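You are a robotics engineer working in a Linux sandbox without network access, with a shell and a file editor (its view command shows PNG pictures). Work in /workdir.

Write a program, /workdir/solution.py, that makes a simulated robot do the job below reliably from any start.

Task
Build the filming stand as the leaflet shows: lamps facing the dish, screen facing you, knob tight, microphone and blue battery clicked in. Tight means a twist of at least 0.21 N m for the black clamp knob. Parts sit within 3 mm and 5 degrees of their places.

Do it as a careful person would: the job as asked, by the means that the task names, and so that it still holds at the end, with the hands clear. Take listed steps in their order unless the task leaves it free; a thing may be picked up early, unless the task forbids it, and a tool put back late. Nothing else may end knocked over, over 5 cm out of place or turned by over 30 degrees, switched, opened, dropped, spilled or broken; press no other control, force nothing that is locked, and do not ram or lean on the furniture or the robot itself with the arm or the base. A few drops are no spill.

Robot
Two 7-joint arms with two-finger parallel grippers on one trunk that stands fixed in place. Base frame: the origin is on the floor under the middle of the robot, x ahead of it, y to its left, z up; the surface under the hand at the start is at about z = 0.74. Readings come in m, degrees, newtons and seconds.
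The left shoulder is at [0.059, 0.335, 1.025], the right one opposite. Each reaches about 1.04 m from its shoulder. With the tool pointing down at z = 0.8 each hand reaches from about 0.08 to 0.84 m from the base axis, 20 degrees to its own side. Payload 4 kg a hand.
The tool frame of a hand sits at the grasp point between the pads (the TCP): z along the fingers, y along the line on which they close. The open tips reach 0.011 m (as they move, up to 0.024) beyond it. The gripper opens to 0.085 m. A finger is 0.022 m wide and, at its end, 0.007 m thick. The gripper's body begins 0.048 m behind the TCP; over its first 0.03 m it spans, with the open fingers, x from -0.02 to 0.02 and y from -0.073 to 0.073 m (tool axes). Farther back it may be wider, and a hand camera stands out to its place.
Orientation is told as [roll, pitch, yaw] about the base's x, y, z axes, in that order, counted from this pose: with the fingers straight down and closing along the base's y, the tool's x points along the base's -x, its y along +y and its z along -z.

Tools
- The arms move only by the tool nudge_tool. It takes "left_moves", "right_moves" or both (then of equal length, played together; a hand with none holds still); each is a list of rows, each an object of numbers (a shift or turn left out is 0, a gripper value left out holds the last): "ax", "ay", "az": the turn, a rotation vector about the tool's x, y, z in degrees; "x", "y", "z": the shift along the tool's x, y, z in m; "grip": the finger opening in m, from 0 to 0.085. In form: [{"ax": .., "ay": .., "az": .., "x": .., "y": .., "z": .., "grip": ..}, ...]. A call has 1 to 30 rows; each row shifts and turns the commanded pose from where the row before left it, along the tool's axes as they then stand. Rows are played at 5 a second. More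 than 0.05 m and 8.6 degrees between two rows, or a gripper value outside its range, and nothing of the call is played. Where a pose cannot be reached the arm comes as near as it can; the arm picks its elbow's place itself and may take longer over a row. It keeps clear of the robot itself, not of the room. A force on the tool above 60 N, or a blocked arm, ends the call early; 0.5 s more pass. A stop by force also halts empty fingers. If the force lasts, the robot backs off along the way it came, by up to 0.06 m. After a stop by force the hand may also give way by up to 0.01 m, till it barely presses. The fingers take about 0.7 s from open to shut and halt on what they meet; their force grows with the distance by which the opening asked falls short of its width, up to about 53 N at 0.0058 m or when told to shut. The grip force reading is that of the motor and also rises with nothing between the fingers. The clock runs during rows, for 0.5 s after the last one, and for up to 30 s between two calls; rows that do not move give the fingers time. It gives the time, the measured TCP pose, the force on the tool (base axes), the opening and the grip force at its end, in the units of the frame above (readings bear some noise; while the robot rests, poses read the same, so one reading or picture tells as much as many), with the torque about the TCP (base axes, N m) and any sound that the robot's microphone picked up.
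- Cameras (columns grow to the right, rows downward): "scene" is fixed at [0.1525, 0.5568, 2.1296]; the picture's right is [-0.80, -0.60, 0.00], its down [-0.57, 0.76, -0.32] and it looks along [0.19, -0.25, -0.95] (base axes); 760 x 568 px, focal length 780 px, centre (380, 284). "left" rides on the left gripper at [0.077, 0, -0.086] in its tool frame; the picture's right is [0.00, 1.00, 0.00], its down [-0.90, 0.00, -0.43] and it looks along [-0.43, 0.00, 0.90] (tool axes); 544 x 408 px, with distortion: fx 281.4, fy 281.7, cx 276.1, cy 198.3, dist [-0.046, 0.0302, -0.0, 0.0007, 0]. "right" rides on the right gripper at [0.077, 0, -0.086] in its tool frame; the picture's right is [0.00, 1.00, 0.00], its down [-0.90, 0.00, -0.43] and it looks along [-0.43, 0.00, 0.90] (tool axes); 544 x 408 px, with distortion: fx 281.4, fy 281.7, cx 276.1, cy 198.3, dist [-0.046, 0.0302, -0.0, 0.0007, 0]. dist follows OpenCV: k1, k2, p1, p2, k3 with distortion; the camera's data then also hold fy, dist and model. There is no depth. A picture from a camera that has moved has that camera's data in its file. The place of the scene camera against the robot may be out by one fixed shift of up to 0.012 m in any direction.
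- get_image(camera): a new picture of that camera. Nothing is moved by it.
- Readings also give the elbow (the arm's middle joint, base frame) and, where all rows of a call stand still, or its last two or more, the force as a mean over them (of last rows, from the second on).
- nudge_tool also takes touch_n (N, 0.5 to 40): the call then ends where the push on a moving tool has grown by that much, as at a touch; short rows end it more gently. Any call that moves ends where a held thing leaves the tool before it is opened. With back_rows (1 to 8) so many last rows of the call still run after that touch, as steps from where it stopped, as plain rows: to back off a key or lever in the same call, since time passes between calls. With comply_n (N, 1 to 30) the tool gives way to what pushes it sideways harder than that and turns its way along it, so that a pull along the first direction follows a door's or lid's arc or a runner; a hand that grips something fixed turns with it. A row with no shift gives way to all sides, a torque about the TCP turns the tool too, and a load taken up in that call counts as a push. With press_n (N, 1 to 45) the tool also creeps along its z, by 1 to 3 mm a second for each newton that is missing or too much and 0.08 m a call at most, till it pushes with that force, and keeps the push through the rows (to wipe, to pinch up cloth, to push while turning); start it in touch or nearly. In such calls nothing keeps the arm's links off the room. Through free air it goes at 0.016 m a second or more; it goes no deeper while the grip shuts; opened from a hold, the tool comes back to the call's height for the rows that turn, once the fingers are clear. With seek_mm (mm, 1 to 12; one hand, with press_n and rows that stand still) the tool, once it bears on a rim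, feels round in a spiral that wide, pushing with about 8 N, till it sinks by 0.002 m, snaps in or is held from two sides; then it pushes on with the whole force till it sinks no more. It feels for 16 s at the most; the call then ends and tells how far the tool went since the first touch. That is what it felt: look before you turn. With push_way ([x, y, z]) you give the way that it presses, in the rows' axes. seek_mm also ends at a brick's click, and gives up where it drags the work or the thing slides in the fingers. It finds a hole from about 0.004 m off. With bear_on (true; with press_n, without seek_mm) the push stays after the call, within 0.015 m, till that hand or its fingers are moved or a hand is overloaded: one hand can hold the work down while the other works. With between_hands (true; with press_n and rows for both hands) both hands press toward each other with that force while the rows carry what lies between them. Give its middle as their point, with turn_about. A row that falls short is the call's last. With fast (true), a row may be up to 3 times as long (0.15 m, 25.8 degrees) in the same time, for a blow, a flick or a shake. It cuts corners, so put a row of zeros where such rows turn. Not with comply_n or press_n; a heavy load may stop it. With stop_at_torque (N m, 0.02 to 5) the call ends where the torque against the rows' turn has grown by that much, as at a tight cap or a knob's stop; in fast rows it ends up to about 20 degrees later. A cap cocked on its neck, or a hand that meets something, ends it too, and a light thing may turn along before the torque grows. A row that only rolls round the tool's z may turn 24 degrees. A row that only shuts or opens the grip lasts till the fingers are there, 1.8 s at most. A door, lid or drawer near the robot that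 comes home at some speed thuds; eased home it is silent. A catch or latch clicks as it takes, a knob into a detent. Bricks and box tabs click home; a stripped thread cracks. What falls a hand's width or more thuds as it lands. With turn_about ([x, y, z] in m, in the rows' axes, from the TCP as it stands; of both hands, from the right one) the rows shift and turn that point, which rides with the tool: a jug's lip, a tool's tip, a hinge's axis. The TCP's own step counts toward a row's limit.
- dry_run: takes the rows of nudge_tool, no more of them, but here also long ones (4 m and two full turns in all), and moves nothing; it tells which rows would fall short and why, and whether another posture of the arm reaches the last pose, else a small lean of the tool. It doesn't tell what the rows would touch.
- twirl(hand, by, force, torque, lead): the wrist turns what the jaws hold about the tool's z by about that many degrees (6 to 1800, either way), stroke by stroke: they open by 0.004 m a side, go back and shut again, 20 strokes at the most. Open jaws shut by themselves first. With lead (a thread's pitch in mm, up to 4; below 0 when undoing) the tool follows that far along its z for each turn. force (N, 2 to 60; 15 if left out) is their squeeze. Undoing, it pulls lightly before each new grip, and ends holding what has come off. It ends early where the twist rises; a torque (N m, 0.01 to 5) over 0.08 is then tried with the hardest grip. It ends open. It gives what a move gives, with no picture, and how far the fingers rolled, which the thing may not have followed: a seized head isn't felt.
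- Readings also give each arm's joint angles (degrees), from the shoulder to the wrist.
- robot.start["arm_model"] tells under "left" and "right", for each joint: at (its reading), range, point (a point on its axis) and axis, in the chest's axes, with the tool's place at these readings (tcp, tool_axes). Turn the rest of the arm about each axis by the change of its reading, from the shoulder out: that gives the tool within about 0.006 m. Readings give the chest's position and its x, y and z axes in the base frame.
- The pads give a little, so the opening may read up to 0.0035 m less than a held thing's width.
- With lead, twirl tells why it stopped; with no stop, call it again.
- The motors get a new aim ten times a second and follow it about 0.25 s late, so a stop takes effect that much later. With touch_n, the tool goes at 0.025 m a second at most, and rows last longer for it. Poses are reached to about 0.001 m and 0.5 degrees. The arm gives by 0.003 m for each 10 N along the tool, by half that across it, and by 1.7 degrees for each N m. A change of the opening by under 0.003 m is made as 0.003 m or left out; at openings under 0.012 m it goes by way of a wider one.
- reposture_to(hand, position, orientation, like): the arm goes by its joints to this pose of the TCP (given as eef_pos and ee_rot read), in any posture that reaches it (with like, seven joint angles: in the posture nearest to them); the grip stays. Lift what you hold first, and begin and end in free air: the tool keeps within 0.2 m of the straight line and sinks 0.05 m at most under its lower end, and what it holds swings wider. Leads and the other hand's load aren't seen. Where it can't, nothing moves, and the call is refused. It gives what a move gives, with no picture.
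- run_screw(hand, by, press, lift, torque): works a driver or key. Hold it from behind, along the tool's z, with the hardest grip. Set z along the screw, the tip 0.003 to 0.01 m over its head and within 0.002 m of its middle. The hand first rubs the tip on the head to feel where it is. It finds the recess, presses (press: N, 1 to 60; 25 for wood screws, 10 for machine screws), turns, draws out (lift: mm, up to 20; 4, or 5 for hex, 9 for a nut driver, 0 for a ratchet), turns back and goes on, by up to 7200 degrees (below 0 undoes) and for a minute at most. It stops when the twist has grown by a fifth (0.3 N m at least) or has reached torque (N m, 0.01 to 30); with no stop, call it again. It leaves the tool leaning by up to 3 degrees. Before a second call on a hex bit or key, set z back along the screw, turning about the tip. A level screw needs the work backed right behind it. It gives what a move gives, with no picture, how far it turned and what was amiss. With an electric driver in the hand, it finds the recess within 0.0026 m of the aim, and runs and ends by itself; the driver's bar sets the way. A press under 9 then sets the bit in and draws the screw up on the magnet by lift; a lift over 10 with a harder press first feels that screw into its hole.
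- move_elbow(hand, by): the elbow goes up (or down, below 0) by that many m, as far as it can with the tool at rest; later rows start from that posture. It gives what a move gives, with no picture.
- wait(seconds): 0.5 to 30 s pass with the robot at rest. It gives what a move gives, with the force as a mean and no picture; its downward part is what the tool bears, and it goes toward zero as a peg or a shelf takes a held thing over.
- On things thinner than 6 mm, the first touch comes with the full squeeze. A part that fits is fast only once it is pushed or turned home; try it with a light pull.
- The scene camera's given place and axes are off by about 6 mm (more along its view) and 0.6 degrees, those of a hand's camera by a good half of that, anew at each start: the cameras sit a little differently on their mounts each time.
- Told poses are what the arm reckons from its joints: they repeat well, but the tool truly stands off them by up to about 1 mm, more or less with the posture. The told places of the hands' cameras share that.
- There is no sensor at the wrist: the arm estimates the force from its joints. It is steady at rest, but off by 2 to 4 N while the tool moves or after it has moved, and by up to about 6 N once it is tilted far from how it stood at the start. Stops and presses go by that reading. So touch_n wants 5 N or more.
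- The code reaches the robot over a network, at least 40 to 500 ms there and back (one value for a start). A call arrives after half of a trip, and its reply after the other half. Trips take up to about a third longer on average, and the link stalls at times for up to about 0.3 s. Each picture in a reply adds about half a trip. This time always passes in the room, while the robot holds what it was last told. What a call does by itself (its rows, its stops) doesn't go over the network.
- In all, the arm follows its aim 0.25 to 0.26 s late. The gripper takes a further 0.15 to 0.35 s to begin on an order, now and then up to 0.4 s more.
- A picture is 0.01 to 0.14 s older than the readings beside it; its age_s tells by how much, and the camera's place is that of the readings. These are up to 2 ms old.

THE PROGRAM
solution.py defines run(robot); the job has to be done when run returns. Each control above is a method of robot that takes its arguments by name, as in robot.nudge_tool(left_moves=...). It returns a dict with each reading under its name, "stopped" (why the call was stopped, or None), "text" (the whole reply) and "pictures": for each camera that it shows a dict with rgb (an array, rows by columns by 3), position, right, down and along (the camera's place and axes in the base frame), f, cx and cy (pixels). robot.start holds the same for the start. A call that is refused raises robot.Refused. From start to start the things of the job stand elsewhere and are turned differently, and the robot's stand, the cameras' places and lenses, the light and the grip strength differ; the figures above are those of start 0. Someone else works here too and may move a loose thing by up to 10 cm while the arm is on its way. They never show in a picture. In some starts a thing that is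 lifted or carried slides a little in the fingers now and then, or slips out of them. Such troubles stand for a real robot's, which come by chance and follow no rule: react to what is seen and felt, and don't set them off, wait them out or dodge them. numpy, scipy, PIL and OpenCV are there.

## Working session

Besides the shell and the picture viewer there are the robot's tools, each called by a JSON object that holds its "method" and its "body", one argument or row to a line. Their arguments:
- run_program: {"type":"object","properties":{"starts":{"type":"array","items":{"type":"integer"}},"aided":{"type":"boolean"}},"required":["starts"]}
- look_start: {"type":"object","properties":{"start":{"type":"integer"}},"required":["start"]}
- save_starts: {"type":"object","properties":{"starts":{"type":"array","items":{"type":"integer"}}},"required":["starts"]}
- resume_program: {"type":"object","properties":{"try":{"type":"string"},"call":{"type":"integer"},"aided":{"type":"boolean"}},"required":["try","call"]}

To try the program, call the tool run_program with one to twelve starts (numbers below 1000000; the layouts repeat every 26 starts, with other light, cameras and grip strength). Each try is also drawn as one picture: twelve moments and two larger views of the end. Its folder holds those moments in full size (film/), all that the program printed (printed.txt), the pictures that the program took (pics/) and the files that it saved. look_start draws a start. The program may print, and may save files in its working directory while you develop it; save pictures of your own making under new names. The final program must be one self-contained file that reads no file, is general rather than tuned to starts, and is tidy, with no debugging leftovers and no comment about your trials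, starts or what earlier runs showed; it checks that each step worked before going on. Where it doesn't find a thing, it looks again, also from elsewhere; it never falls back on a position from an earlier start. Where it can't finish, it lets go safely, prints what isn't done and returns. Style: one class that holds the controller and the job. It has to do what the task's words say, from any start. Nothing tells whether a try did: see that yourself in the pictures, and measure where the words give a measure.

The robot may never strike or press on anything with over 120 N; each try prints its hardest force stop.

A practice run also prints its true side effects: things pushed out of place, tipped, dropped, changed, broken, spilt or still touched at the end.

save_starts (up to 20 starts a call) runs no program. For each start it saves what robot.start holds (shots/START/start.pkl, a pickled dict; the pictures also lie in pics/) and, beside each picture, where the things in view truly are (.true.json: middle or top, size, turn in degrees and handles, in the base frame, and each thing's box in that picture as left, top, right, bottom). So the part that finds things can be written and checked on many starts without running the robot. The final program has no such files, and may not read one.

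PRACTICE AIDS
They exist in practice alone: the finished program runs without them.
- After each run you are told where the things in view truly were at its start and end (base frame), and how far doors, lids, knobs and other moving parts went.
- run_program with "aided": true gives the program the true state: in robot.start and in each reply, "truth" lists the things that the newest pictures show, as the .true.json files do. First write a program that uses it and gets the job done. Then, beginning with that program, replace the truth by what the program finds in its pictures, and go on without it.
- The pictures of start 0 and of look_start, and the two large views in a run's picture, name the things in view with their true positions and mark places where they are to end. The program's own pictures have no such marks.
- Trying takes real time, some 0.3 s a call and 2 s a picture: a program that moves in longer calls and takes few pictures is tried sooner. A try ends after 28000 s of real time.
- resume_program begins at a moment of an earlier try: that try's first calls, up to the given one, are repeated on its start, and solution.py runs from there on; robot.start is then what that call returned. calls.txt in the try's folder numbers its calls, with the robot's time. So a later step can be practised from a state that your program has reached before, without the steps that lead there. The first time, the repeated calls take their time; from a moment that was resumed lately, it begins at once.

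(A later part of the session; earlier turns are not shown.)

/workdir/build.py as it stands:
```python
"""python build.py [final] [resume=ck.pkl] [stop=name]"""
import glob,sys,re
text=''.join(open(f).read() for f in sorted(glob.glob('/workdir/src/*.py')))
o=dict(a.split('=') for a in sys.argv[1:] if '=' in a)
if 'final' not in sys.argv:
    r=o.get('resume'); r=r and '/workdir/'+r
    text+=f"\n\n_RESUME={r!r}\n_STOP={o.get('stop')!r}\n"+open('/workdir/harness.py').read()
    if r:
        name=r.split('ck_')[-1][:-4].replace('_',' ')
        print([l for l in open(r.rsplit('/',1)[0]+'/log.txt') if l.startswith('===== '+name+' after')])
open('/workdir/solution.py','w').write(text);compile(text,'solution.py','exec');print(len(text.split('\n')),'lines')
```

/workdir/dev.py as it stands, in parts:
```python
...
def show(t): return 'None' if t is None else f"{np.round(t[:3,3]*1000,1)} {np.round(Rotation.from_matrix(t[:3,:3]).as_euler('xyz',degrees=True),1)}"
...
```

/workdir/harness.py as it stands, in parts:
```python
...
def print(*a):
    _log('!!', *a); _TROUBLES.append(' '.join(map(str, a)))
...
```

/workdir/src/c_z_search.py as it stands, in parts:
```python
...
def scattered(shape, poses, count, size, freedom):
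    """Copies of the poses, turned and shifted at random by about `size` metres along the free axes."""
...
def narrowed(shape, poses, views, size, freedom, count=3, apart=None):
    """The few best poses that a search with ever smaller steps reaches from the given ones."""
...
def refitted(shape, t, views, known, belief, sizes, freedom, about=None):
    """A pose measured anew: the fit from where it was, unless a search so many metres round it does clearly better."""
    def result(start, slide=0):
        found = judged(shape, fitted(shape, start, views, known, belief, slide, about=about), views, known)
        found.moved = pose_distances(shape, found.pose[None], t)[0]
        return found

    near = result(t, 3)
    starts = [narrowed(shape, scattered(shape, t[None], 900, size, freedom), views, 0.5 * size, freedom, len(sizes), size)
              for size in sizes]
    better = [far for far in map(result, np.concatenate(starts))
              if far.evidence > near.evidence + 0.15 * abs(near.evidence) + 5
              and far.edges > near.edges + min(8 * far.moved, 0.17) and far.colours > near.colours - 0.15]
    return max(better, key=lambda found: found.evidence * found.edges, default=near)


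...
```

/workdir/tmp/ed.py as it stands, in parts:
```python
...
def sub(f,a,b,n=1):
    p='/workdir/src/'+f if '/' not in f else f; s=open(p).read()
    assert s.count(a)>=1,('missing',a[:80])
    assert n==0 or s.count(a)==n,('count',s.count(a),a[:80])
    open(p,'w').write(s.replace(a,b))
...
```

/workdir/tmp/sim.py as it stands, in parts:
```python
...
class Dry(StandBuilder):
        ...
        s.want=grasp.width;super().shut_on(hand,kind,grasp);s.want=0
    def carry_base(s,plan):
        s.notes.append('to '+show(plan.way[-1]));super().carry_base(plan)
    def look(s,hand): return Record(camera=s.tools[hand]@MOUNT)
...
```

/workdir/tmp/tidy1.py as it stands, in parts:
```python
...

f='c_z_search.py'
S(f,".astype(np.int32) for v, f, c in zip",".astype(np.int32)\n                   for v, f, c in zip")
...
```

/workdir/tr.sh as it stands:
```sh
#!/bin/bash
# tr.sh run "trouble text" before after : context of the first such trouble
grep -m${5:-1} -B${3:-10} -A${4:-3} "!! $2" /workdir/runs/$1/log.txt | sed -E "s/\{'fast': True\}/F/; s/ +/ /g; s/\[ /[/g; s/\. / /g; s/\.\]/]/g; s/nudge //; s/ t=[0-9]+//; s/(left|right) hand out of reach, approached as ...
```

```bash
cd /workdir && cd tmp && python - <<'E'
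from ed import *
sub('c_z_search.py',"""    starts = [narrowed(shape, scattered(shape, t[None], 900, size, freedom), views, 0.5 * size, freedom, len(sizes), size)
              for size in sizes]
    better = [far for far in map(result, np.concatenate(starts))""","""    starts = []
    for size in sizes:
        guesses = scattered(shape, t[None], 900, size, freedom)
        starts.extend(narrowed(shape, guesses, views, 0.5 * size, freedom, len(sizes), size))
    better = [far for far in map(result, starts)""")
E
cd ..; head -8 dev.py | cut -c1-200; sed -n 60,70p tmp/sim.py; cat > tmp/equiv.py <<'E'
import glob, numpy as np
def load(d):
    g={}; exec(''.join(open(f).read() for f in sorted(glob.glob(d+'/*.py'))),g); return g
o,n=load('tmp/src_043'),load('src')
def same(a,b,path):
    if hasattr(a,'__dict__') and not isinstance(a,np.ndarray):
        for k in vars(b): same(getattr(a,k),getattr(b,k),path+'.'+k)
    elif not np.array_equal(a,b): print('DIFF',path)
for k in o['SHAPES']:
    same(o['SHAPES'][k],n['SHAPES'][k],k)
    if k not in('leaflet','grey tray','beige tray'): same(o['grasps_of'](k),n['grasps_of'](k),'g '+k)
for k in ('PAINT_TABLES','WRIST','STANCES','LIFTS'): same(o[k],n[k],k)
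print('done')
E
python tmp/equiv.py
```

```text
import pickle,sys,time,glob,json,os
for f in sorted(glob.glob('/workdir/src/*.py')): exec(compile(open(f).read(),f,'exec'))
from PIL import Image
np.set_printoptions(precision=2,suppress=True,linewidth=150)
def show(t): return 'None' if t is None else f"{np.round(t[:3,3]*1000,1)} {np.round(Rotation.from_matrix(t[:3,:3]).as_euler('xyz',degrees=True),1)}"
def diff(a,b):
    d=inverse(a)@b; return f"{np.round(d[:3,3]*1000,1)}{np.round(np.degrees(rotation_vector(d[:3,:3])),1)}"
def brief(x): return 'None' if x is None else f"{show(x.pose)} due={x.due:.0f} e={x.edges:.2f} c={x.colours:.2f} ev={x.evidence:.0f} lead={getattr(x,'lead',9):.2f}"
    b=Dry(state(r));b.find_everything=lambda:None;b.out=[];print('==',r)
    for p in b.parts:
        if p.pose is None:
            c=([t['centre'] for t in truths(int(r.split('start')[-1])) if t['kind']==p.kind]+[(0.6,-0.45,0.76)])[0];p.pose=pose(position=np.array(c)-p.shape.middle);p.doubtful=False
    try: b.run()
    except Exception: print(traceback.format_exc()[-400:])
    print(' '.join(o for o in b.out if any(w in o for w in ('SHORT','NOVIEW','REPO','aside','blubat'))),f'clock {b.clock:.0f} calls {b.calls}',flush=True)
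done
```

```bash
cd /workdir && sed -i "s#glob.glob('/workdir/src/\*.py')#glob.glob(os.environ.get('SRC','/workdir/src')+'/*.py')#" dev.py && python - <<'E'
p='tmp/sim.py';s=open(p).read()
s=s.replace("""    def carry_base(s,plan):
        s.notes.append('to '+show(plan.way[-1]));super().carry_base(plan)""","""    def carry_base(s,plan,weigh):
        s.notes.append('to '+show(plan.way[-1]));super().carry_base(plan,False)""")
open(p,'w').write(s)
E
(SRC=/workdir/tmp/src_043 PYTHONPATH=. timeout 560 python tmp/sim.py 039_start157 039_start163 > tmp/o1.txt 2>&1 &  PYTHONPATH=. timeout 560 python tmp/sim.py 039_start157 039_start163 > tmp/o2.txt 2>&1; wait); cut -c1-900 tmp/o1.txt; echo; cut -c1-900 tmp/o2.txt
```

```text
Traceback (most recent call last):
  File "/workdir/tmp/sim.py", line 2, in <module>
    from dev import *
  File "/workdir/dev.py", line 2, in <module>
    for f in sorted(glob.glob(os.environ.get('SRC','/workdir/src')+'/*.py')): exec(compile(open(f).read(),f,'exec'))
                                                                              ~~~~^^^^^^^^^^^^^^^^^^^^^^^^^^^^^^^^^^
  File "/workdir/tmp/src_043/a_geometry.py", line 11, in <module>
    import cv2
ModuleNotFoundError: No module named 'cv2'

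Traceback (most recent call last):
  File "/workdir/tmp/sim.py", line 2, in <module>
    from dev import *
  File "/workdir/dev.py", line 2, in <module>
    for f in sorted(glob.glob(os.environ.get('SRC','/workdir/src')+'/*.py')): exec(compile(open(f).read(),f,'exec'))
                                                                              ~~~~^^^^^^^^^^^^^^^^^^^^^^^^^^^^^^^^^^
  File "/workdir/src/a_geometry.py", line 11, in <module>
    import cv2
ModuleNotFoundError: No module named 'cv2'
```

```bash
cd /workdir && (SRC=/workdir/tmp/src_043 timeout 560 python tmp/sim.py 039_start157 039_start163 > tmp/o1.txt 2>&1 &  timeout 560 python tmp/sim.py 039_start157 039_start163 > tmp/o2.txt 2>&1; wait); cut -c1-900 tmp/o1.txt; echo; cut -c1-900 tmp/o2.txt
```

```text
== 039_start157
blue battery: flip
The filming stand is built.
bas[to [472.9 101.6 740. ] [  0.   0. -90.] REPOSTURE] refcar[l0 REPOSTURE x37] riglam[r1 NOVIEW] blubat[23s r3 aside blue battery l>7 x57 l>6] clock 952 calls 418
== 039_start163
blue battery: flip
The filming stand is built.
bas[to [546.2  25.  740. ] [  0.   0. -90.] REPOSTURE] rigsta[l1 SHORTre:follow x70] riglambat[r2 REPOSTURE x64] mic[r3 aside microphone r6 x33] cam[r1 SHORTrq4:shift_to SHORTrq4:feel_to x62 SHORTrq4:grip] win[r1 EDGE SHORTrq4:grip SHORTrq4:shift_to REPOSTURE x69] blubat[r>13 x57 l>6 x56] clock 1019 calls 413

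== 039_start157
blue battery: flip
The filming stand is built.
bas[to [472.9 101.6 740. ] [  0.   0. -90.] REPOSTURE] refcar[l0 REPOSTURE x37] riglam[r1 NOVIEW] blubat[24s r3 aside blue battery l>7 x57 l>6] clock 952 calls 418
== 039_start163
blue battery: flip
The filming stand is built.
bas[to [546.2  25.  740. ] [  0.   0. -90.] REPOSTURE] rigsta[l1 SHORTre:follow x70] riglambat[r2 REPOSTURE x64] mic[r3 aside microphone r6 x33] cam[r1 SHORTrq4:shift_to SHORTrq4:feel_to x62 SHORTrq4:grip] win[r1 EDGE SHORTrq4:grip SHORTrq4:shift_to REPOSTURE x69] blubat[r>13 x57 l>6 x56] clock 1019 calls 413
```

```bash
cd /workdir && python build.py && cp solution.py tmp/solution_044.py
```

```text
3046 lines
```

{"method": "run_program", "body": {
  "starts": [154,155,156,158,160,162,167,169,171,173,176,178]
}}

```text
start 154: the program ran to its end; ended at 1278 s after 594 calls; force stops 0; side effects: none; picture: runs/044_start154/film.png
truly, at the start (base frame, m): camera stand base middle [0.584, 0.131, 0.772], turned -95.0 degrees; small tasting dish middle [0.473, 0.34, 0.763], turned -90.0 degrees; white reflector card middle [0.618, 0.515, 0.79], turned -90.0 degrees; blue monitor middle [0.618, 0.36, 0.807], turned -90.0 degrees; white power bank middle [0.741, 0.598, 0.792], turned 56.0 degrees; square column middle [0.698, 0.545, 0.843], turned -90.0 degrees; red boom middle [0.523, 0.473, 0.766], turned -180.0 degrees; small black camera middle [0.695, -0.317, 0.773], turned -158.0 degrees; orange windshield middle [0.509, -0.313, 0.768], turned 16.0 degrees; lamp stalk middle [0.698, 0.46, 0.795], turned -90.0 degrees; grey lamp head middle [0.414, -0.035, 0.773], turned 161.0 degrees; yellow lamp battery middle [0.734, -0.105, 0.77], turned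 -141.0 degrees; lamp diffuser middle [0.696, -0.075, 0.781], turned -89.0 degrees; lamp stalk middle [0.698, 0.4, 0.795], turned -90.0 degrees; grey lamp head middle [0.476, -0.156, 0.775], turned 57.0 degrees; yellow lamp battery middle [0.451, -0.283, 0.77], turned 171.0 degrees
truly, at the end (base frame, m): camera stand base middle [0.528, 0.133, 0.772], turned -91.0 degrees; small tasting dish middle [0.498, 0.134, 0.768], turned -17.0 degrees; white reflector card middle [0.554, 0.132, 0.795], turned -91.0 degrees; blue monitor middle [0.601, 0.21, 0.812], turned -91.0 degrees; white power bank middle [0.598, 0.053, 0.797], turned 89.0 degrees; square column middle [0.597, 0.132, 0.848], turned -91.0 degrees; red boom middle [0.564, 0.132, 0.917], turned -91.0 degrees; small black camera middle [0.496, 0.134, 0.929], turned 89.0 degrees; orange windshield middle [0.642, 0.131, 0.973], turned 140.0 degrees; lamp stalk middle [0.495, 0.034, 0.8], turned -91.0 degrees; grey lamp head middle [0.499, 0.23, 0.85], turned -1.0 degrees; yellow lamp battery middle [0.499, 0.235, 0.873], turned -1.0 degrees; lamp diffuser middle [0.499, 0.217, 0.86], turned -1.0 degrees; grey lamp head middle [0.496, 0.037, 0.85], turned 178.0 degrees; yellow lamp battery middle [0.496, 0.032, 0.873], turned -2.0 degrees; lamp diffuser middle [0.496, 0.049, 0.86], turned -2.0 degrees
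The filming stand is built.
troubles=1 calls=594 t=1278 real=1881 cpu=140

start 155: the program ran to its end; ended at 1546 s after 684 calls; force stops 0; side effects: none; picture: runs/044_start155/film.png
truly, at the start (base frame, m): camera stand base middle [0.618, 0.08, 0.772], turned -90.0 degrees; small tasting dish middle [0.442, 0.253, 0.763], turned 161.0 degrees; white reflector card middle [0.615, 0.461, 0.79], turned -90.0 degrees; blue monitor middle [0.615, 0.306, 0.807], turned -90.0 degrees; white power bank middle [0.662, 0.302, 0.792], turned -97.0 degrees; square column middle [0.695, 0.492, 0.843], turned -90.0 degrees; red boom middle [0.52, 0.418, 0.766], turned -180.0 degrees; small black camera middle [0.636, -0.198, 0.774], turned 18.0 degrees; orange windshield middle [0.577, -0.081, 0.768], turned 74.0 degrees; lamp stalk middle [0.695, 0.407, 0.795], turned -90.0 degrees; grey lamp head middle [0.395, -0.336, 0.765], turned -84.0 degrees; yellow lamp battery middle [0.511, -0.167, 0.77], turned -79.0 degrees; lamp diffuser middle [0.69, -0.132, 0.781], turned -90.0 degrees; lamp stalk middle [0.695, 0.347, 0.795], turned -90.0 degrees; grey lamp head middle [0.427, -0.259, 0.775], turned -16.0 degrees; yellow lamp battery middle [0.729, -0.125, 0.77], turned 64.0 degrees
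truly, at the end (base frame, m): camera stand base middle [0.52, 0.08, 0.772], turned -90.0 degrees; small tasting dish middle [0.49, 0.08, 0.768], turned -124.0 degrees; white reflector card middle [0.548, 0.08, 0.795], turned -90.0 degrees; blue monitor middle [0.593, 0.157, 0.812], turned -90.0 degrees; white power bank middle [0.592, 0.001, 0.797], turned -90.0 degrees; square column middle [0.59, 0.08, 0.848], turned -90.0 degrees; red boom middle [0.557, 0.08, 0.917], turned -90.0 degrees; small black camera middle [0.489, 0.081, 0.929], turned 90.0 degrees; orange windshield middle [0.636, 0.08, 0.973], turned 118.0 degrees; lamp stalk middle [0.491, 0.18, 0.8], turned -91.0 degrees; grey lamp head middle [0.489, -0.017, 0.85], turned -180.0 degrees; yellow lamp battery middle [0.491, 0.182, 0.873], turned 179.0 degrees; lamp stalk middle [0.49, -0.02, 0.8], turned -90.0 degrees; grey lamp head middle [0.491, 0.177, 0.85], turned -1.0 degrees; yellow lamp battery middle [0.489, -0.022, 0.873], turned 0.0 degrees; lamp diffuser middle [0.489, -0.004, 0.86], turned 0.0 degrees
blue battery: the blue battery is not as it was
blue battery: the blue battery did not click
The filming stand is built.
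troubles=3 calls=684 t=1545 real=2159 cpu=151

start 156: the program ran to its end; ended at 1339 s after 612 calls; force stops 0; side effects: none; picture: runs/044_start156/film.png
truly, at the start (base frame, m): camera stand base middle [0.539, 0.179, 0.772], turned -85.0 degrees; small tasting dish middle [0.326, 0.38, 0.763], turned 42.0 degrees; white reflector card middle [0.518, 0.565, 0.79], turned -90.0 degrees; blue monitor middle [0.518, 0.41, 0.807], turned -90.0 degrees; white power bank middle [0.468, 0.447, 0.792], turned -9.0 degrees; square column middle [0.598, 0.595, 0.843], turned -90.0 degrees; red boom middle [0.45, 0.584, 0.766], turned -11.0 degrees; small black camera middle [0.302, -0.002, 0.766], turned -9.0 degrees; orange windshield middle [0.494, -0.279, 0.768], turned -95.0 degrees; lamp stalk middle [0.598, 0.51, 0.795], turned -90.0 degrees; grey lamp head middle [0.561, -0.084, 0.775], turned -90.0 degrees; yellow lamp battery middle [0.567, -0.165, 0.77], turned -153.0 degrees; lamp diffuser middle [0.603, -0.034, 0.781], turned -91.0 degrees; lamp stalk middle [0.598, 0.45, 0.795], turned -90.0 degrees; grey lamp head middle [0.419, -0.046, 0.775], turned -97.0 degrees; yellow lamp battery middle [0.455, -0.187, 0.77], turned -116.0 degrees
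truly, at the end (base frame, m): camera stand base middle [0.539, 0.179, 0.772], turned -85.0 degrees; small tasting dish middle [0.51, 0.176, 0.768], turned -94.0 degrees; white reflector card middle [0.563, 0.181, 0.795], turned -85.0 degrees; blue monitor middle [0.603, 0.264, 0.812], turned -85.0 degrees; white power bank middle [0.618, 0.108, 0.797], turned -84.0 degrees; square column middle [0.608, 0.186, 0.848], turned -85.0 degrees; red boom middle [0.575, 0.183, 0.917], turned -85.0 degrees; small black camera middle [0.508, 0.177, 0.929], turned -85.0 degrees; orange windshield middle [0.653, 0.19, 0.973], turned -131.0 degrees; grey lamp head middle [0.518, 0.08, 0.85], turned -175.0 degrees; yellow lamp battery middle [0.5, 0.277, 0.873], turned -175.0 degrees; lamp diffuser middle [0.502, 0.26, 0.86], turned -175.0 degrees; lamp stalk middle [0.518, 0.077, 0.8], turned -85.0 degrees; grey lamp head middle [0.5, 0.273, 0.85], turned 5.0 degrees; yellow lamp battery middle [0.519, 0.075, 0.873], turned -174.0 degrees; lamp diffuser middle [0.517, 0.092, 0.86], turned -175.0 degrees
windshield: the windshield slipped out of the right hand
The filming stand is built.
troubles=2 calls=612 t=1339 real=1918 cpu=126

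start 158: the program ran to its end; ended at 1592 s after 627 calls; force stops 0; side effects: none; picture: runs/044_start158/film.png
truly, at the start (base frame, m): camera stand base middle [0.534, 0.136, 0.772], turned -92.0 degrees; small tasting dish middle [0.342, 0.271, 0.76], turned -114.0 degrees; white reflector card middle [0.518, 0.515, 0.79], turned -90.0 degrees; blue monitor middle [0.518, 0.36, 0.807], turned -90.0 degrees; white power bank middle [0.659, 0.484, 0.782], turned 83.0 degrees; square column middle [0.598, 0.545, 0.843], turned -90.0 degrees; red boom middle [0.393, 0.523, 0.766], turned -61.0 degrees; small black camera middle [0.331, -0.105, 0.773], turned -5.0 degrees; orange windshield middle [0.396, -0.091, 0.768], turned 22.0 degrees; lamp stalk middle [0.598, 0.46, 0.795], turned -90.0 degrees; grey lamp head middle [0.432, -0.364, 0.771], turned -34.0 degrees; yellow lamp battery middle [0.355, -0.027, 0.77], turned 117.0 degrees; lamp diffuser middle [0.593, -0.08, 0.781], turned -90.0 degrees; lamp stalk middle [0.598, 0.4, 0.795], turned -90.0 degrees; grey lamp head middle [0.665, -0.221, 0.771], turned 160.0 degrees; yellow lamp battery middle [0.627, -0.125, 0.77], turned 122.0 degrees
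truly, at the end (base frame, m): camera stand base middle [0.534, 0.136, 0.772], turned -92.0 degrees; small tasting dish middle [0.504, 0.137, 0.768], turned -39.0 degrees; white reflector card middle [0.558, 0.135, 0.795], turned -92.0 degrees; blue monitor middle [0.608, 0.212, 0.812], turned -92.0 degrees; white power bank middle [0.603, 0.055, 0.797], turned 88.0 degrees; square column middle [0.603, 0.134, 0.848], turned -92.0 degrees; red boom middle [0.57, 0.136, 0.917], turned -92.0 degrees; small black camera middle [0.502, 0.139, 0.929], turned -92.0 degrees; orange windshield middle [0.648, 0.134, 0.973], turned 61.0 degrees; lamp stalk middle [0.5, 0.038, 0.8], turned -92.0 degrees; grey lamp head middle [0.507, 0.234, 0.85], turned -2.0 degrees; yellow lamp battery middle [0.508, 0.239, 0.873], turned 177.0 degrees; lamp diffuser middle [0.507, 0.221, 0.86], turned -2.0 degrees; grey lamp head middle [0.5, 0.041, 0.85], turned 178.0 degrees; yellow lamp battery middle [0.5, 0.036, 0.873], turned -3.0 degrees; lamp diffuser middle [0.501, 0.053, 0.86], turned -2.0 degrees
left lamp: the head is not as it was
blue battery: the blue battery did not click
The filming stand is built.
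troubles=3 calls=627 t=1592 real=2104 cpu=115

start 160: the program ran to its end; ended at 1397 s after 578 calls; force stops 0; side effects: none; picture: runs/044_start160/film.png
truly, at the start (base frame, m): camera stand base middle [0.472, 0.0, 0.772], turned 2.0 degrees; small tasting dish middle [0.509, 0.181, 0.763], turned -3.0 degrees; white reflector card middle [0.568, 0.365, 0.79], turned -90.0 degrees; blue monitor middle [0.568, 0.21, 0.807], turned -90.0 degrees; white power bank middle [0.648, 0.175, 0.792], turned -90.0 degrees; square column middle [0.648, 0.395, 0.843], turned -90.0 degrees; red boom middle [0.667, 0.486, 0.756], turned -88.0 degrees; small black camera middle [0.613, -0.485, 0.773], turned -93.0 degrees; orange windshield middle [0.434, -0.378, 0.768], turned 104.0 degrees; lamp stalk middle [0.648, 0.31, 0.795], turned -90.0 degrees; grey lamp head middle [0.404, -0.221, 0.775], turned 32.0 degrees; yellow lamp battery middle [0.683, -0.34, 0.77], turned -163.0 degrees; lamp diffuser middle [0.639, -0.245, 0.781], turned -93.0 degrees; lamp stalk middle [0.648, 0.25, 0.795], turned -90.0 degrees; grey lamp head middle [0.451, -0.518, 0.77], turned -11.0 degrees; yellow lamp battery middle [0.407, -0.292, 0.77], turned 119.0 degrees
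truly, at the end (base frame, m): camera stand base middle [0.471, -0.025, 0.772], turned -91.0 degrees; small tasting dish middle [0.441, -0.025, 0.768], turned -47.0 degrees; white reflector card middle [0.497, -0.025, 0.795], turned -90.0 degrees; blue monitor middle [0.544, 0.053, 0.812], turned -91.0 degrees; white power bank middle [0.542, -0.104, 0.797], turned -91.0 degrees; square column middle [0.54, -0.026, 0.848], turned -91.0 degrees; red boom middle [0.507, -0.026, 0.917], turned -91.0 degrees; small black camera middle [0.44, -0.025, 0.929], turned -91.0 degrees; orange windshield middle [0.586, -0.027, 0.973], turned 59.0 degrees; grey lamp head middle [0.442, 0.073, 0.85], turned -2.0 degrees; yellow lamp battery middle [0.442, 0.078, 0.873], turned -2.0 degrees; lamp diffuser middle [0.439, -0.109, 0.86], turned 180.0 degrees; grey lamp head middle [0.439, -0.121, 0.85], turned 180.0 degrees; yellow lamp battery middle [0.439, -0.126, 0.873], turned -1.0 degrees; lamp diffuser middle [0.442, 0.06, 0.86], turned 178.0 degrees; black clamp knob middle [0.54, -0.026, 0.943], turned -124.0 degrees
The filming stand is built.
troubles=1 calls=578 t=1397 real=1916 cpu=115

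start 162: the program ran to its end; ended at 1434 s after 630 calls; force stops 0; side effects: none; picture: runs/044_start162/film.png
truly, at the start (base frame, m): camera stand base middle [0.682, 0.036, 0.772], turned -90.0 degrees; small tasting dish middle [0.587, 0.213, 0.763], turned -3.0 degrees; white reflector card middle [0.668, 0.415, 0.79], turned -90.0 degrees; blue monitor middle [0.668, 0.26, 0.807], turned -90.0 degrees; white power bank middle [0.789, 0.294, 0.792], turned -70.0 degrees; square column middle [0.748, 0.445, 0.843], turned -90.0 degrees; red boom middle [0.598, 0.424, 0.766], turned 178.0 degrees; small black camera middle [0.643, -0.438, 0.773], turned 116.0 degrees; orange windshield middle [0.61, -0.166, 0.768], turned -60.0 degrees; lamp stalk middle [0.748, 0.36, 0.795], turned -90.0 degrees; grey lamp head middle [0.479, -0.174, 0.775], turned -97.0 degrees; yellow lamp battery middle [0.543, -0.132, 0.77], turned 74.0 degrees; lamp diffuser middle [0.739, -0.182, 0.781], turned -89.0 degrees; lamp stalk middle [0.748, 0.3, 0.795], turned -90.0 degrees; grey lamp head middle [0.616, -0.314, 0.775], turned -154.0 degrees; yellow lamp battery middle [0.507, -0.346, 0.77], turned -20.0 degrees
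truly, at the end (base frame, m): camera stand base middle [0.553, 0.031, 0.772], turned -90.0 degrees; small tasting dish middle [0.523, 0.031, 0.768], turned -60.0 degrees; white reflector card middle [0.581, 0.031, 0.795], turned -90.0 degrees; blue monitor middle [0.625, 0.108, 0.812], turned -90.0 degrees; white power bank middle [0.624, -0.048, 0.797], turned -90.0 degrees; square column middle [0.622, 0.03, 0.848], turned -90.0 degrees; red boom middle [0.589, 0.03, 0.917], turned -90.0 degrees; small black camera middle [0.52, 0.03, 0.929], turned 90.0 degrees; orange windshield middle [0.667, 0.029, 0.973], turned -90.0 degrees; lamp stalk middle [0.522, -0.069, 0.8], turned -90.0 degrees; grey lamp head middle [0.521, -0.066, 0.85], turned 180.0 degrees; yellow lamp battery middle [0.522, -0.071, 0.873], turned 0.0 degrees; lamp diffuser middle [0.521, -0.053, 0.86], turned 0.0 degrees; lamp stalk middle [0.523, 0.131, 0.8], turned -90.0 degrees; grey lamp head middle [0.524, 0.128, 0.85], turned 0.0 degrees; yellow lamp battery middle [0.523, 0.133, 0.873], turned 0.0 degrees
blue battery: the blue battery slipped out of the right hand
The filming stand is built.
troubles=2 calls=630 t=1434 real=1955 cpu=116

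start 167: the program ran to its end; ended at 1527 s after 604 calls; force stops 0; side effects: none; picture: runs/044_start167/film.png
truly, at the start (base frame, m): camera stand base middle [0.536, 0.081, 0.772], turned -87.0 degrees; small tasting dish middle [0.35, 0.251, 0.763], turned 163.0 degrees; white reflector card middle [0.518, 0.465, 0.79], turned -90.0 degrees; blue monitor middle [0.518, 0.31, 0.807], turned -90.0 degrees; white power bank middle [0.504, 0.242, 0.792], turned 13.0 degrees; square column middle [0.598, 0.495, 0.843], turned -90.0 degrees; red boom middle [0.456, 0.412, 0.766], turned 6.0 degrees; small black camera middle [0.513, -0.27, 0.774], turned -83.0 degrees; orange windshield middle [0.397, -0.244, 0.768], turned -112.0 degrees; lamp stalk middle [0.598, 0.41, 0.795], turned -90.0 degrees; grey lamp head middle [0.592, -0.388, 0.775], turned -54.0 degrees; yellow lamp battery middle [0.539, -0.167, 0.77], turned -125.0 degrees; lamp diffuser middle [0.593, -0.143, 0.781], turned -88.0 degrees; lamp stalk middle [0.598, 0.35, 0.795], turned -90.0 degrees; grey lamp head middle [0.353, -0.096, 0.775], turned -180.0 degrees; yellow lamp battery middle [0.431, -0.406, 0.77], turned 117.0 degrees
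truly, at the end (base frame, m): camera stand base middle [0.536, 0.08, 0.772], turned -87.0 degrees; small tasting dish middle [0.507, 0.079, 0.768], turned 80.0 degrees; white reflector card middle [0.564, 0.082, 0.795], turned -87.0 degrees; blue monitor middle [0.604, 0.162, 0.812], turned -87.0 degrees; white power bank middle [0.613, 0.007, 0.797], turned 93.0 degrees; square column middle [0.606, 0.085, 0.848], turned -87.0 degrees; red boom middle [0.572, 0.084, 0.917], turned -87.0 degrees; small black camera middle [0.505, 0.08, 0.929], turned -87.0 degrees; orange windshield middle [0.652, 0.088, 0.973], turned 174.0 degrees; lamp stalk middle [0.512, -0.021, 0.8], turned -87.0 degrees; grey lamp head middle [0.512, -0.018, 0.85], turned -177.0 degrees; yellow lamp battery middle [0.512, -0.023, 0.873], turned 3.0 degrees; lamp diffuser middle [0.511, -0.006, 0.86], turned -177.0 degrees; black clamp knob middle [0.605, 0.086, 0.943], turned 145.0 degrees; blue camera battery middle [0.505, 0.08, 0.951], turned -87.0 degrees; microphone middle [0.651, 0.088, 0.949], turned -99.0 degrees
blue battery: the blue battery did not click
The filming stand is built.
troubles=2 calls=604 t=1527 real=2082 cpu=115

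start 169: the program ran to its end; ended at 1769 s after 750 calls; force stops 0; side effects: none; picture: runs/044_start169/film.png
truly, at the start (base frame, m): camera stand base middle [0.595, 0.062, 0.772], turned 172.0 degrees; small tasting dish middle [0.573, 0.248, 0.763], turned 9.0 degrees; white reflector card middle [0.666, 0.451, 0.79], turned -87.0 degrees; blue monitor middle [0.674, 0.297, 0.807], turned -87.0 degrees; white power bank middle [0.708, 0.336, 0.792], turned 89.0 degrees; square column middle [0.745, 0.485, 0.843], turned -87.0 degrees; red boom middle [0.567, 0.435, 0.766], turned -163.0 degrees; small black camera middle [0.498, -0.387, 0.773], turned -39.0 degrees; orange windshield middle [0.623, -0.257, 0.768], turned 85.0 degrees; lamp stalk middle [0.749, 0.401, 0.795], turned -87.0 degrees; grey lamp head middle [0.526, -0.101, 0.775], turned -18.0 degrees; yellow lamp battery middle [0.482, -0.175, 0.77], turned 49.0 degrees; lamp diffuser middle [0.743, -0.13, 0.781], turned -90.0 degrees; lamp stalk middle [0.752, 0.341, 0.795], turned -87.0 degrees; grey lamp head middle [0.547, -0.298, 0.775], turned 83.0 degrees; yellow lamp battery middle [0.64, -0.38, 0.77], turned -52.0 degrees
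truly, at the end (base frame, m): camera stand base middle [0.547, 0.071, 0.772], turned -91.0 degrees; small tasting dish middle [0.517, 0.071, 0.768], turned -65.0 degrees; white reflector card middle [0.573, 0.071, 0.795], turned -91.0 degrees; blue monitor middle [0.62, 0.148, 0.812], turned -91.0 degrees; white power bank middle [0.618, -0.008, 0.797], turned 89.0 degrees; square column middle [0.617, 0.07, 0.848], turned -91.0 degrees; red boom middle [0.583, 0.071, 0.917], turned -91.0 degrees; small black camera middle [0.516, 0.071, 0.929], turned -91.0 degrees; orange windshield middle [0.662, 0.07, 0.973], turned 38.0 degrees; grey lamp head middle [0.519, 0.168, 0.85], turned -1.0 degrees; yellow lamp battery middle [0.519, 0.173, 0.873], turned -1.0 degrees; lamp diffuser middle [0.516, -0.012, 0.86], turned 179.0 degrees; grey lamp head middle [0.516, -0.025, 0.85], turned 179.0 degrees; yellow lamp battery middle [0.516, -0.029, 0.873], turned -1.0 degrees; lamp diffuser middle [0.519, 0.156, 0.86], turned 179.0 degrees; black clamp knob middle [0.616, 0.07, 0.943], turned 66.0 degrees
base: the base is not as it was
blue battery: the blue battery did not click
The filming stand is built.
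troubles=3 calls=750 t=1769 real=2384 cpu=145

start 171: the program ran to its end; ended at 1507 s after 706 calls; force stops 0; side effects: none; picture: runs/044_start171/film.png
truly, at the start (base frame, m): camera stand base middle [0.499, 0.09, 0.772], turned -174.0 degrees; small tasting dish middle [0.475, 0.325, 0.763], turned 16.0 degrees; white reflector card middle [0.572, 0.455, 0.79], turned -91.0 degrees; blue monitor middle [0.571, 0.3, 0.807], turned -91.0 degrees; white power bank middle [0.756, 0.436, 0.75], turned 71.0 degrees; square column middle [0.653, 0.484, 0.843], turned -91.0 degrees; red boom middle [0.494, 0.52, 0.764], turned -170.0 degrees; small black camera middle [0.367, -0.154, 0.773], turned -118.0 degrees; orange windshield middle [0.393, -0.354, 0.768], turned -96.0 degrees; lamp stalk middle [0.652, 0.399, 0.795], turned -91.0 degrees; grey lamp head middle [0.71, -0.244, 0.77], turned 50.0 degrees; yellow lamp battery middle [0.397, -0.408, 0.76], turned 153.0 degrees; lamp diffuser middle [0.636, -0.124, 0.781], turned -92.0 degrees; lamp stalk middle [0.651, 0.339, 0.795], turned -91.0 degrees; grey lamp head middle [0.507, -0.108, 0.775], turned -12.0 degrees; yellow lamp battery middle [0.374, -0.242, 0.77], turned -146.0 degrees
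truly, at the end (base frame, m): camera stand base middle [0.499, 0.084, 0.772], turned -89.0 degrees; small tasting dish middle [0.469, 0.083, 0.768], turned -57.0 degrees; white reflector card middle [0.525, 0.084, 0.795], turned -89.0 degrees; blue monitor middle [0.569, 0.163, 0.812], turned -89.0 degrees; white power bank middle [0.572, 0.007, 0.797], turned -89.0 degrees; square column middle [0.568, 0.085, 0.848], turned -89.0 degrees; red boom middle [0.535, 0.085, 0.917], turned -89.0 degrees; small black camera middle [0.468, 0.083, 0.929], turned -89.0 degrees; orange windshield middle [0.613, 0.086, 0.973], turned -159.0 degrees; grey lamp head middle [0.471, -0.014, 0.85], turned 179.0 degrees; yellow lamp battery middle [0.471, -0.019, 0.873], turned 179.0 degrees; lamp diffuser middle [0.471, -0.001, 0.86], turned 179.0 degrees; grey lamp head middle [0.466, 0.18, 0.85], turned 1.0 degrees; yellow lamp battery middle [0.466, 0.185, 0.873], turned -179.0 degrees; lamp diffuser middle [0.466, 0.168, 0.86], turned -179.0 degrees; black clamp knob middle [0.567, 0.085, 0.943], turned -135.0 degrees
right lamp: the head does not show in its seat
blue battery: the blue battery did not click
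The filming stand is built.
troubles=3 calls=706 t=1507 real=2182 cpu=129

start 173: the program ran to its end; ended at 1474 s after 625 calls; force stops 0; side effects: none; picture: runs/044_start173/film.png
truly, at the start (base frame, m): camera stand base middle [0.589, 0.043, 0.772], turned 9.0 degrees; small tasting dish middle [0.44, 0.25, 0.763], turned 1.0 degrees; white reflector card middle [0.618, 0.415, 0.79], turned -90.0 degrees; blue monitor middle [0.618, 0.26, 0.807], turned -90.0 degrees; white power bank middle [0.698, 0.225, 0.792], turned -90.0 degrees; square column middle [0.698, 0.445, 0.843], turned -90.0 degrees; red boom middle [0.471, 0.461, 0.766], turned -128.0 degrees; small black camera middle [0.602, -0.156, 0.774], turned 108.0 degrees; orange windshield middle [0.726, -0.337, 0.768], turned 10.0 degrees; lamp stalk middle [0.698, 0.36, 0.795], turned -90.0 degrees; grey lamp head middle [0.399, -0.342, 0.77], turned -59.0 degrees; yellow lamp battery middle [0.543, -0.139, 0.77], turned 91.0 degrees; lamp diffuser middle [0.69, -0.194, 0.781], turned -89.0 degrees; lamp stalk middle [0.698, 0.3, 0.795], turned -90.0 degrees; grey lamp head middle [0.466, -0.199, 0.775], turned 128.0 degrees; yellow lamp battery middle [0.489, -0.454, 0.77], turned -171.0 degrees
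truly, at the end (base frame, m): camera stand base middle [0.521, 0.022, 0.772], turned -89.0 degrees; small tasting dish middle [0.491, 0.023, 0.768], turned -74.0 degrees; white reflector card middle [0.547, 0.023, 0.795], turned -90.0 degrees; blue monitor middle [0.592, 0.101, 0.812], turned -89.0 degrees; white power bank middle [0.594, -0.056, 0.797], turned -89.0 degrees; square column middle [0.59, 0.022, 0.848], turned -89.0 degrees; red boom middle [0.557, 0.022, 0.917], turned -90.0 degrees; small black camera middle [0.489, 0.021, 0.929], turned 90.0 degrees; orange windshield middle [0.636, 0.022, 0.973], turned -27.0 degrees; grey lamp head middle [0.492, -0.075, 0.85], turned -178.0 degrees; yellow lamp battery middle [0.491, -0.08, 0.873], turned 2.0 degrees; lamp diffuser middle [0.491, -0.063, 0.86], turned 2.0 degrees; grey lamp head middle [0.49, 0.118, 0.85], turned 1.0 degrees; yellow lamp battery middle [0.49, 0.123, 0.873], turned 1.0 degrees; lamp diffuser middle [0.49, 0.106, 0.86], turned 1.0 degrees; black clamp knob middle [0.59, 0.022, 0.943], turned 4.0 degrees
right lamp battery: the yellow battery is not as it was
The filming stand is built.
troubles=2 calls=625 t=1474 real=2147 cpu=181

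start 176: the program ran to its end; ended at 1365 s after 651 calls; force stops 0; side effects: none; picture: runs/044_start176/film.png
truly, at the start (base frame, m): camera stand base middle [0.58, 0.133, 0.772], turned -89.0 degrees; small tasting dish middle [0.415, 0.334, 0.76], turned -150.0 degrees; white reflector card middle [0.618, 0.515, 0.79], turned -90.0 degrees; blue monitor middle [0.618, 0.36, 0.807], turned -90.0 degrees; white power bank middle [0.762, 0.389, 0.782], turned -86.0 degrees; square column middle [0.698, 0.545, 0.843], turned -90.0 degrees; red boom middle [0.539, 0.431, 0.766], turned 9.0 degrees; small black camera middle [0.57, -0.107, 0.773], turned -106.0 degrees; orange windshield middle [0.486, -0.039, 0.768], turned -53.0 degrees; lamp stalk middle [0.698, 0.46, 0.795], turned -90.0 degrees; grey lamp head middle [0.487, -0.113, 0.775], turned 2.0 degrees; yellow lamp battery middle [0.452, -0.185, 0.77], turned -179.0 degrees; lamp diffuser middle [0.702, -0.078, 0.781], turned -89.0 degrees; lamp stalk middle [0.698, 0.4, 0.795], turned -90.0 degrees; grey lamp head middle [0.765, -0.13, 0.773], turned 138.0 degrees; yellow lamp battery middle [0.651, -0.377, 0.746], turned 17.0 degrees
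truly, at the end (base frame, m): camera stand base middle [0.522, 0.128, 0.772], turned -90.0 degrees; small tasting dish middle [0.491, 0.127, 0.768], turned 87.0 degrees; white reflector card middle [0.546, 0.128, 0.795], turned -90.0 degrees; blue monitor middle [0.593, 0.206, 0.812], turned -90.0 degrees; white power bank middle [0.594, 0.05, 0.797], turned -89.0 degrees; square column middle [0.591, 0.128, 0.848], turned -90.0 degrees; red boom middle [0.558, 0.129, 0.917], turned -90.0 degrees; small black camera middle [0.49, 0.128, 0.929], turned -90.0 degrees; orange windshield middle [0.637, 0.129, 0.973], turned -96.0 degrees; lamp stalk middle [0.492, 0.028, 0.8], turned -90.0 degrees; grey lamp head middle [0.492, 0.224, 0.85], turned 0.0 degrees; yellow lamp battery middle [0.492, 0.228, 0.873], turned -179.0 degrees; lamp diffuser middle [0.492, 0.043, 0.86], turned 180.0 degrees; grey lamp head middle [0.492, 0.031, 0.85], turned 180.0 degrees; yellow lamp battery middle [0.491, 0.025, 0.873], turned 0.0 degrees; lamp diffuser middle [0.492, 0.212, 0.86], turned -180.0 degrees
blue battery: the blue battery did not click
The filming stand is built.
troubles=2 calls=651 t=1365 real=1986 cpu=116

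start 178: the program ran to its end; ended at 1512 s after 642 calls; force stops 0; side effects: none; picture: runs/044_start178/film.png
truly, at the start (base frame, m): camera stand base middle [0.474, 0.074, 0.772], turned 164.0 degrees; small tasting dish middle [0.345, 0.269, 0.763], turned -123.0 degrees; white reflector card middle [0.518, 0.465, 0.79], turned -90.0 degrees; blue monitor middle [0.518, 0.31, 0.807], turned -90.0 degrees; white power bank middle [0.598, 0.275, 0.792], turned -90.0 degrees; square column middle [0.598, 0.495, 0.843], turned -90.0 degrees; red boom middle [0.458, 0.357, 0.766], turned -176.0 degrees; small black camera middle [0.59, -0.377, 0.773], turned 140.0 degrees; orange windshield middle [0.548, -0.232, 0.768], turned -131.0 degrees; lamp stalk middle [0.598, 0.41, 0.795], turned -90.0 degrees; grey lamp head middle [0.342, -0.116, 0.775], turned -46.0 degrees; yellow lamp battery middle [0.638, -0.122, 0.77], turned -165.0 degrees; lamp diffuser middle [0.593, -0.13, 0.781], turned -90.0 degrees; lamp stalk middle [0.598, 0.35, 0.795], turned -90.0 degrees; grey lamp head middle [0.366, -0.384, 0.775], turned 42.0 degrees; yellow lamp battery middle [0.472, -0.171, 0.77], turned -116.0 degrees
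truly, at the end (base frame, m): camera stand base middle [0.474, 0.079, 0.772], turned -91.0 degrees; small tasting dish middle [0.444, 0.079, 0.768], turned 143.0 degrees; white reflector card middle [0.5, 0.078, 0.795], turned -91.0 degrees; blue monitor middle [0.547, 0.155, 0.812], turned -92.0 degrees; white power bank middle [0.544, -0.001, 0.797], turned -91.0 degrees; square column middle [0.543, 0.077, 0.848], turned 179.0 degrees; red boom middle [0.51, 0.079, 0.917], turned -91.0 degrees; small black camera middle [0.442, 0.081, 0.929], turned 89.0 degrees; orange windshield middle [0.588, 0.077, 0.973], turned 134.0 degrees; grey lamp head middle [0.446, 0.176, 0.85], turned -1.0 degrees; yellow lamp battery middle [0.441, -0.022, 0.873], turned 179.0 degrees; lamp diffuser middle [0.442, -0.005, 0.86], turned -1.0 degrees; grey lamp head middle [0.442, -0.017, 0.85], turned 179.0 degrees; yellow lamp battery middle [0.446, 0.181, 0.873], turned 179.0 degrees; lamp diffuser middle [0.446, 0.164, 0.86], turned -1.0 degrees; black clamp knob middle [0.542, 0.078, 0.943], turned -41.0 degrees
left lamp: the head slipped out of the left hand
column: the column slipped out of the left hand
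The filming stand is built.
troubles=3 calls=642 t=1512 real=2033 cpu=123
```

View /workdir/runs/044_start178/film.png

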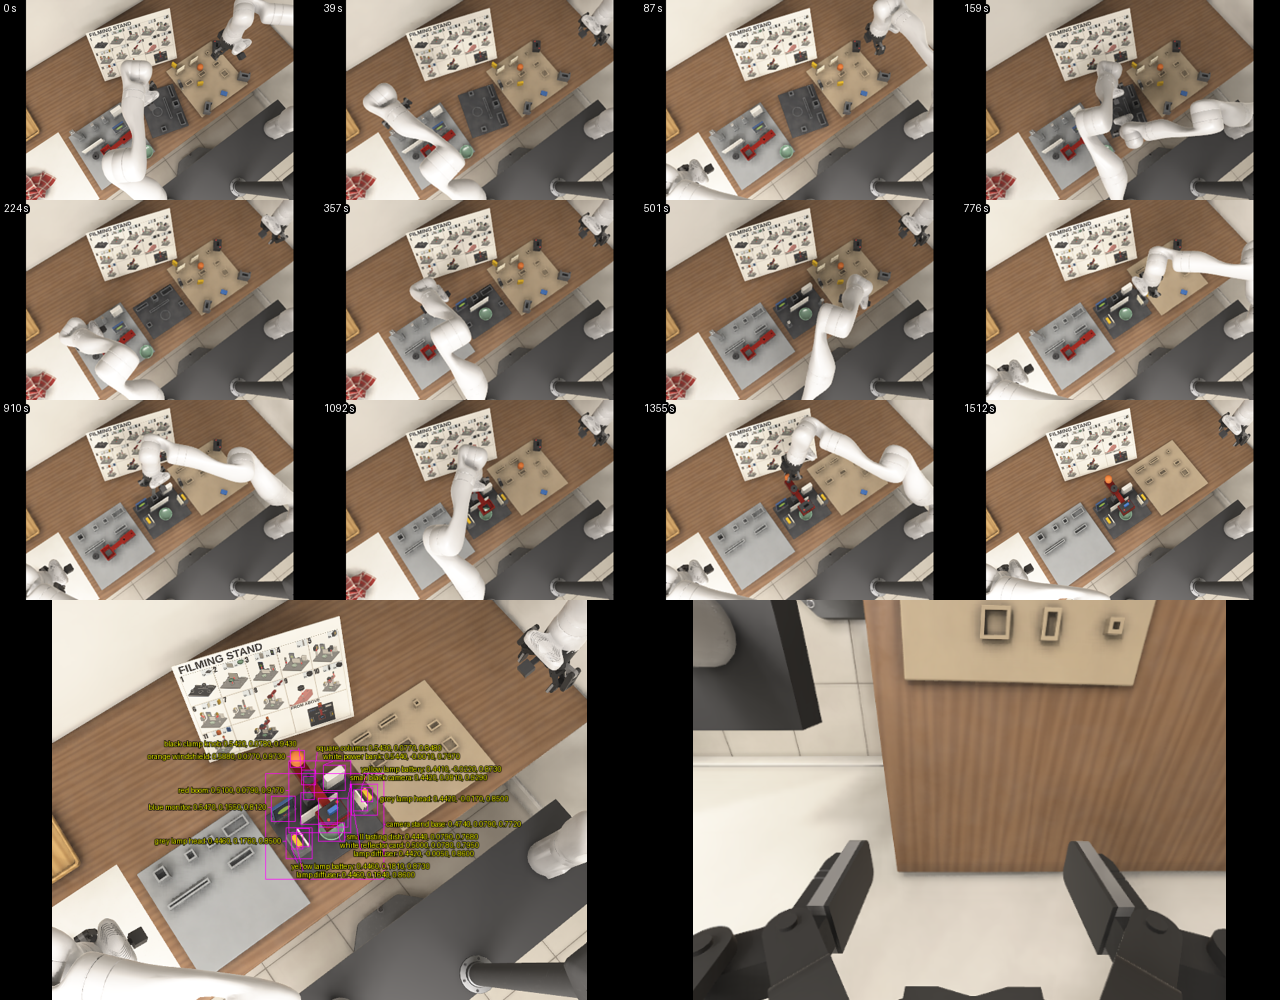

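```bash
cd /workdir; for r in runs/044_*; do echo -n "${r#runs/} "; grep -h "twirl" $r/log.txt | tail -1 | sed 's/.*STOP/STOP/' | cut -c1-170; done; ./tr.sh 044_start171 "right lamp: the head does not" 22 12 | cut -c1-170
```

```text
044_start154 STOP the twist at the wrist rose to the torque asked for fingers rolled: 508.0|strokes: 5
044_start155 STOP the twist at the wrist rose to the torque asked for fingers rolled: 328.0|strokes: 4
044_start156 STOP the twist at the wrist rose to the torque asked for fingers rolled: 688.0|strokes: 6
044_start158 STOP the twist at the wrist rose to the torque asked for fingers rolled: 328.0|strokes: 4
044_start160 STOP the twist at the wrist rose to the torque asked for fingers rolled: 553.0|strokes: 6
044_start162 STOP the twist at the wrist rose to the torque asked for fingers rolled: 688.0|strokes: 6
044_start167 STOP the twist at the wrist rose to the torque asked for fingers rolled: 688.0|strokes: 6
044_start169 STOP the twist at the wrist rose to the torque asked for fingers rolled: 688.0|strokes: 6
044_start171 STOP the twist at the wrist rose to the torque asked for fingers rolled: 508.0|strokes: 5
044_start173 STOP the twist at the wrist rose to the torque asked for fingers rolled: 698.0|strokes: 6
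044_start176 STOP the twist at the wrist rose to the torque asked for fingers rolled: 509.0|strokes: 5
044_start178 STOP the twist at the wrist rose to the torque asked for fingers rolled: 508.0|strokes: 5
 #285 l n=11 F p=[367.7 -12.6 1001.5] r=[-0 -40 0] F=[0.7 -2 0.1] w=85.1 g=0 q=[-60 -32 -106 111 3 34 122] 
 #287 l n=12 F p=[409.8 612.5 1071.3] r=[0 -0 90] F=[0.8 -1.9 1.1] w=85.1 g=0 q=[-50 20 -15 78 5 83 124] 
 ~ 0287_084_look_across_stalk d=[3 0.3 0.1][0 -0 -0.4] due=41 e=0.53 c=0.96
 < look_across cpu=0.4 (.)
 ~ 0287_085_see_held_head d=[-0.1 0.1 -0.1][-0.3 -0 0 ] due=1217 e=0.55 c=0.94
 #288 r n=2 p=[469.3 -17.4 892 ] r=[1 -17 90] F=[-1.4 -0.2 -1.7] w=56.1 g=48 q=[55 36 41 97 -47 58 -84] 
 < line_up cpu=1.4 [469.8 -16.9 866.8][179.7 16.6 -90.7]
 > press_in right right lamp [469.8 -16.9 866.8][179.7 16.6 -90.7] [-0 -0.03 1 ] 0.0000
 #289 r n=7 {t6} p=[469.5 -17.6 867 ] r=[0 -17 89] F=[-1.1 -0.2 -0.2] w=56.1 g=48 q=[55 38 41 100 -51 55 -80] STOP stopped in row 7 (right hand): touch
 < press_in cpu=0.0 True
#290 r n=2 p=[470.1 -16.9 866.5] r=[0 -17 89] F=[-1.3 -0.2 -0.1] w=78.3 g=0 q=[54 38 41 100 -51 55 -80] 
#291 r n=3 p=[469.6 -17 906.5] r=[0 -17 89] F=[-0.4 0.7 -2.2] w=78.3 g=0 q=[56 35 43 97 -47 59 -85] 
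> see_seated right head@[469.9 -11.8 825.3][-2.1 0.1 178.8] right lamp
 #292 r n=2 p=[469.6 -17 906.6] r=[0 -17 89] F=[-0.3 0.6 -2.3] w=85.1 g=0 q=[56 35 43 97 -47 59 -85] 
 ~ 0293_086_see_stand_base d=[-3 0.5 -0 ][-0 -0 -0.5] due=1770 e=0.46 c=0.84
 ~ 0293_087_see_stand_stalk d=[0.1 0.3 0 ][0 -0 0] due=24 e=0.29 c=0.92
 ~ 0293_088_seated_head d=[-0.1 0.7 -0.5][-1.4 -0.3 0.4] due=808 e=0.36 c=0.97
 #294 r n=8 F p=[438.2 66.3 977.3] r=[12 20 135] F=[-0.9 0.1 -1.6] w=85.1 g=0 q=[72 52 45 52 -12 97 -85] 
 #295 move_ r n=0 {'by': 0.3} p=[438.3 66.3 977.6] r=[12 20 135] F=[-0.5 0.8 -1.3] w=85.1 g=0 q=[58 48 7 50 13 97 -101] : row 1
 #297 r n=5 F p=[366.2 18.8 956.4] r=[-0 35 165] F=[-1.6 0.8 -2.6] w=85.1 g=0 q=[76 24 7 105 40 55 -110] 
 #299 r n=5 F p=[416.4 -59.2 982.1] r=[-25 5 165] F=[0.5 -0.1 -1.3] w=85.1 g=0 q=[4 12 -26 113 -16 36 -32] 
 ~ 0300_089_seated_head d=[0.2 0.9 0.1][-1.4 -0 0 ] due=1918 e=0.25 c=0.87
!! right lamp: the head does not show in its seat
> free_hand left
> free_hand right
#301 r n=9 F p=[409.6 -448.1 1069.6] r=[-0 -0 -90] F=[-1.4 -1.7 -0.3] w=85.1 g=0 q=[-74 33 -90 92 33 89 72] 
#302 move_ r n=0 {'by': 0.3} p=[409.2 -447.8 1069.7] r=[0 -0 -90] F=[0.3 0.2 -1 ] w=85.1 g=0 q=[-54 12 -43 92 8 79 100] : row 1
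#303 r n=9 F p=[459.9 29 996.4] r=[-0 -25 -75] F=[-2 -0.2 -1.8] w=85.1 g=0 q=[38 50 -38 52 43 105 39] 
#304 move_ r n=0 {'by': 0.3} p=[459.9 28.7 997.6] r=[-0 -25 -75] F=[-2.5 -0.5 -1.5] w=85.1 g=0 q=[45 46 -18 53 31 100 46] : row 1
#306 r n=6 F p=[471 -9.6 1001.2] r=[0 -10 -15] F=[-1.1 0.2 -0.3] w=85.1 g=0 q=[10 41 -63 79 46 81 91] 
#307 move_ r n=0 {'by': 0.3} p=[470.7 -9.1 1000.8] r=[0 -10 -15] F=[-0.1 -0.8 -0.6] w=85.1 g=0 q=[28 29 -24 80 22 70 109] : row 1
#309 r n=5 F p=[522.6 -88.9 967.1] r=[25 20 -15] F=[0.8 -1.1 -1 ] w=85.1 g=0 q=[-11 41 -38 79 -8 68 144] 
~ 0310_090_seated_head d=[0.4 1.2 -0.4][-2.4 -0.2 0.8] due=2058 e=0.33 c=0.86
===== left diffuser after call 310 real=949
> plan_transfer diffuser@[635.1 -124.7 749.5][-0.1 -0.2 -91.8]
```

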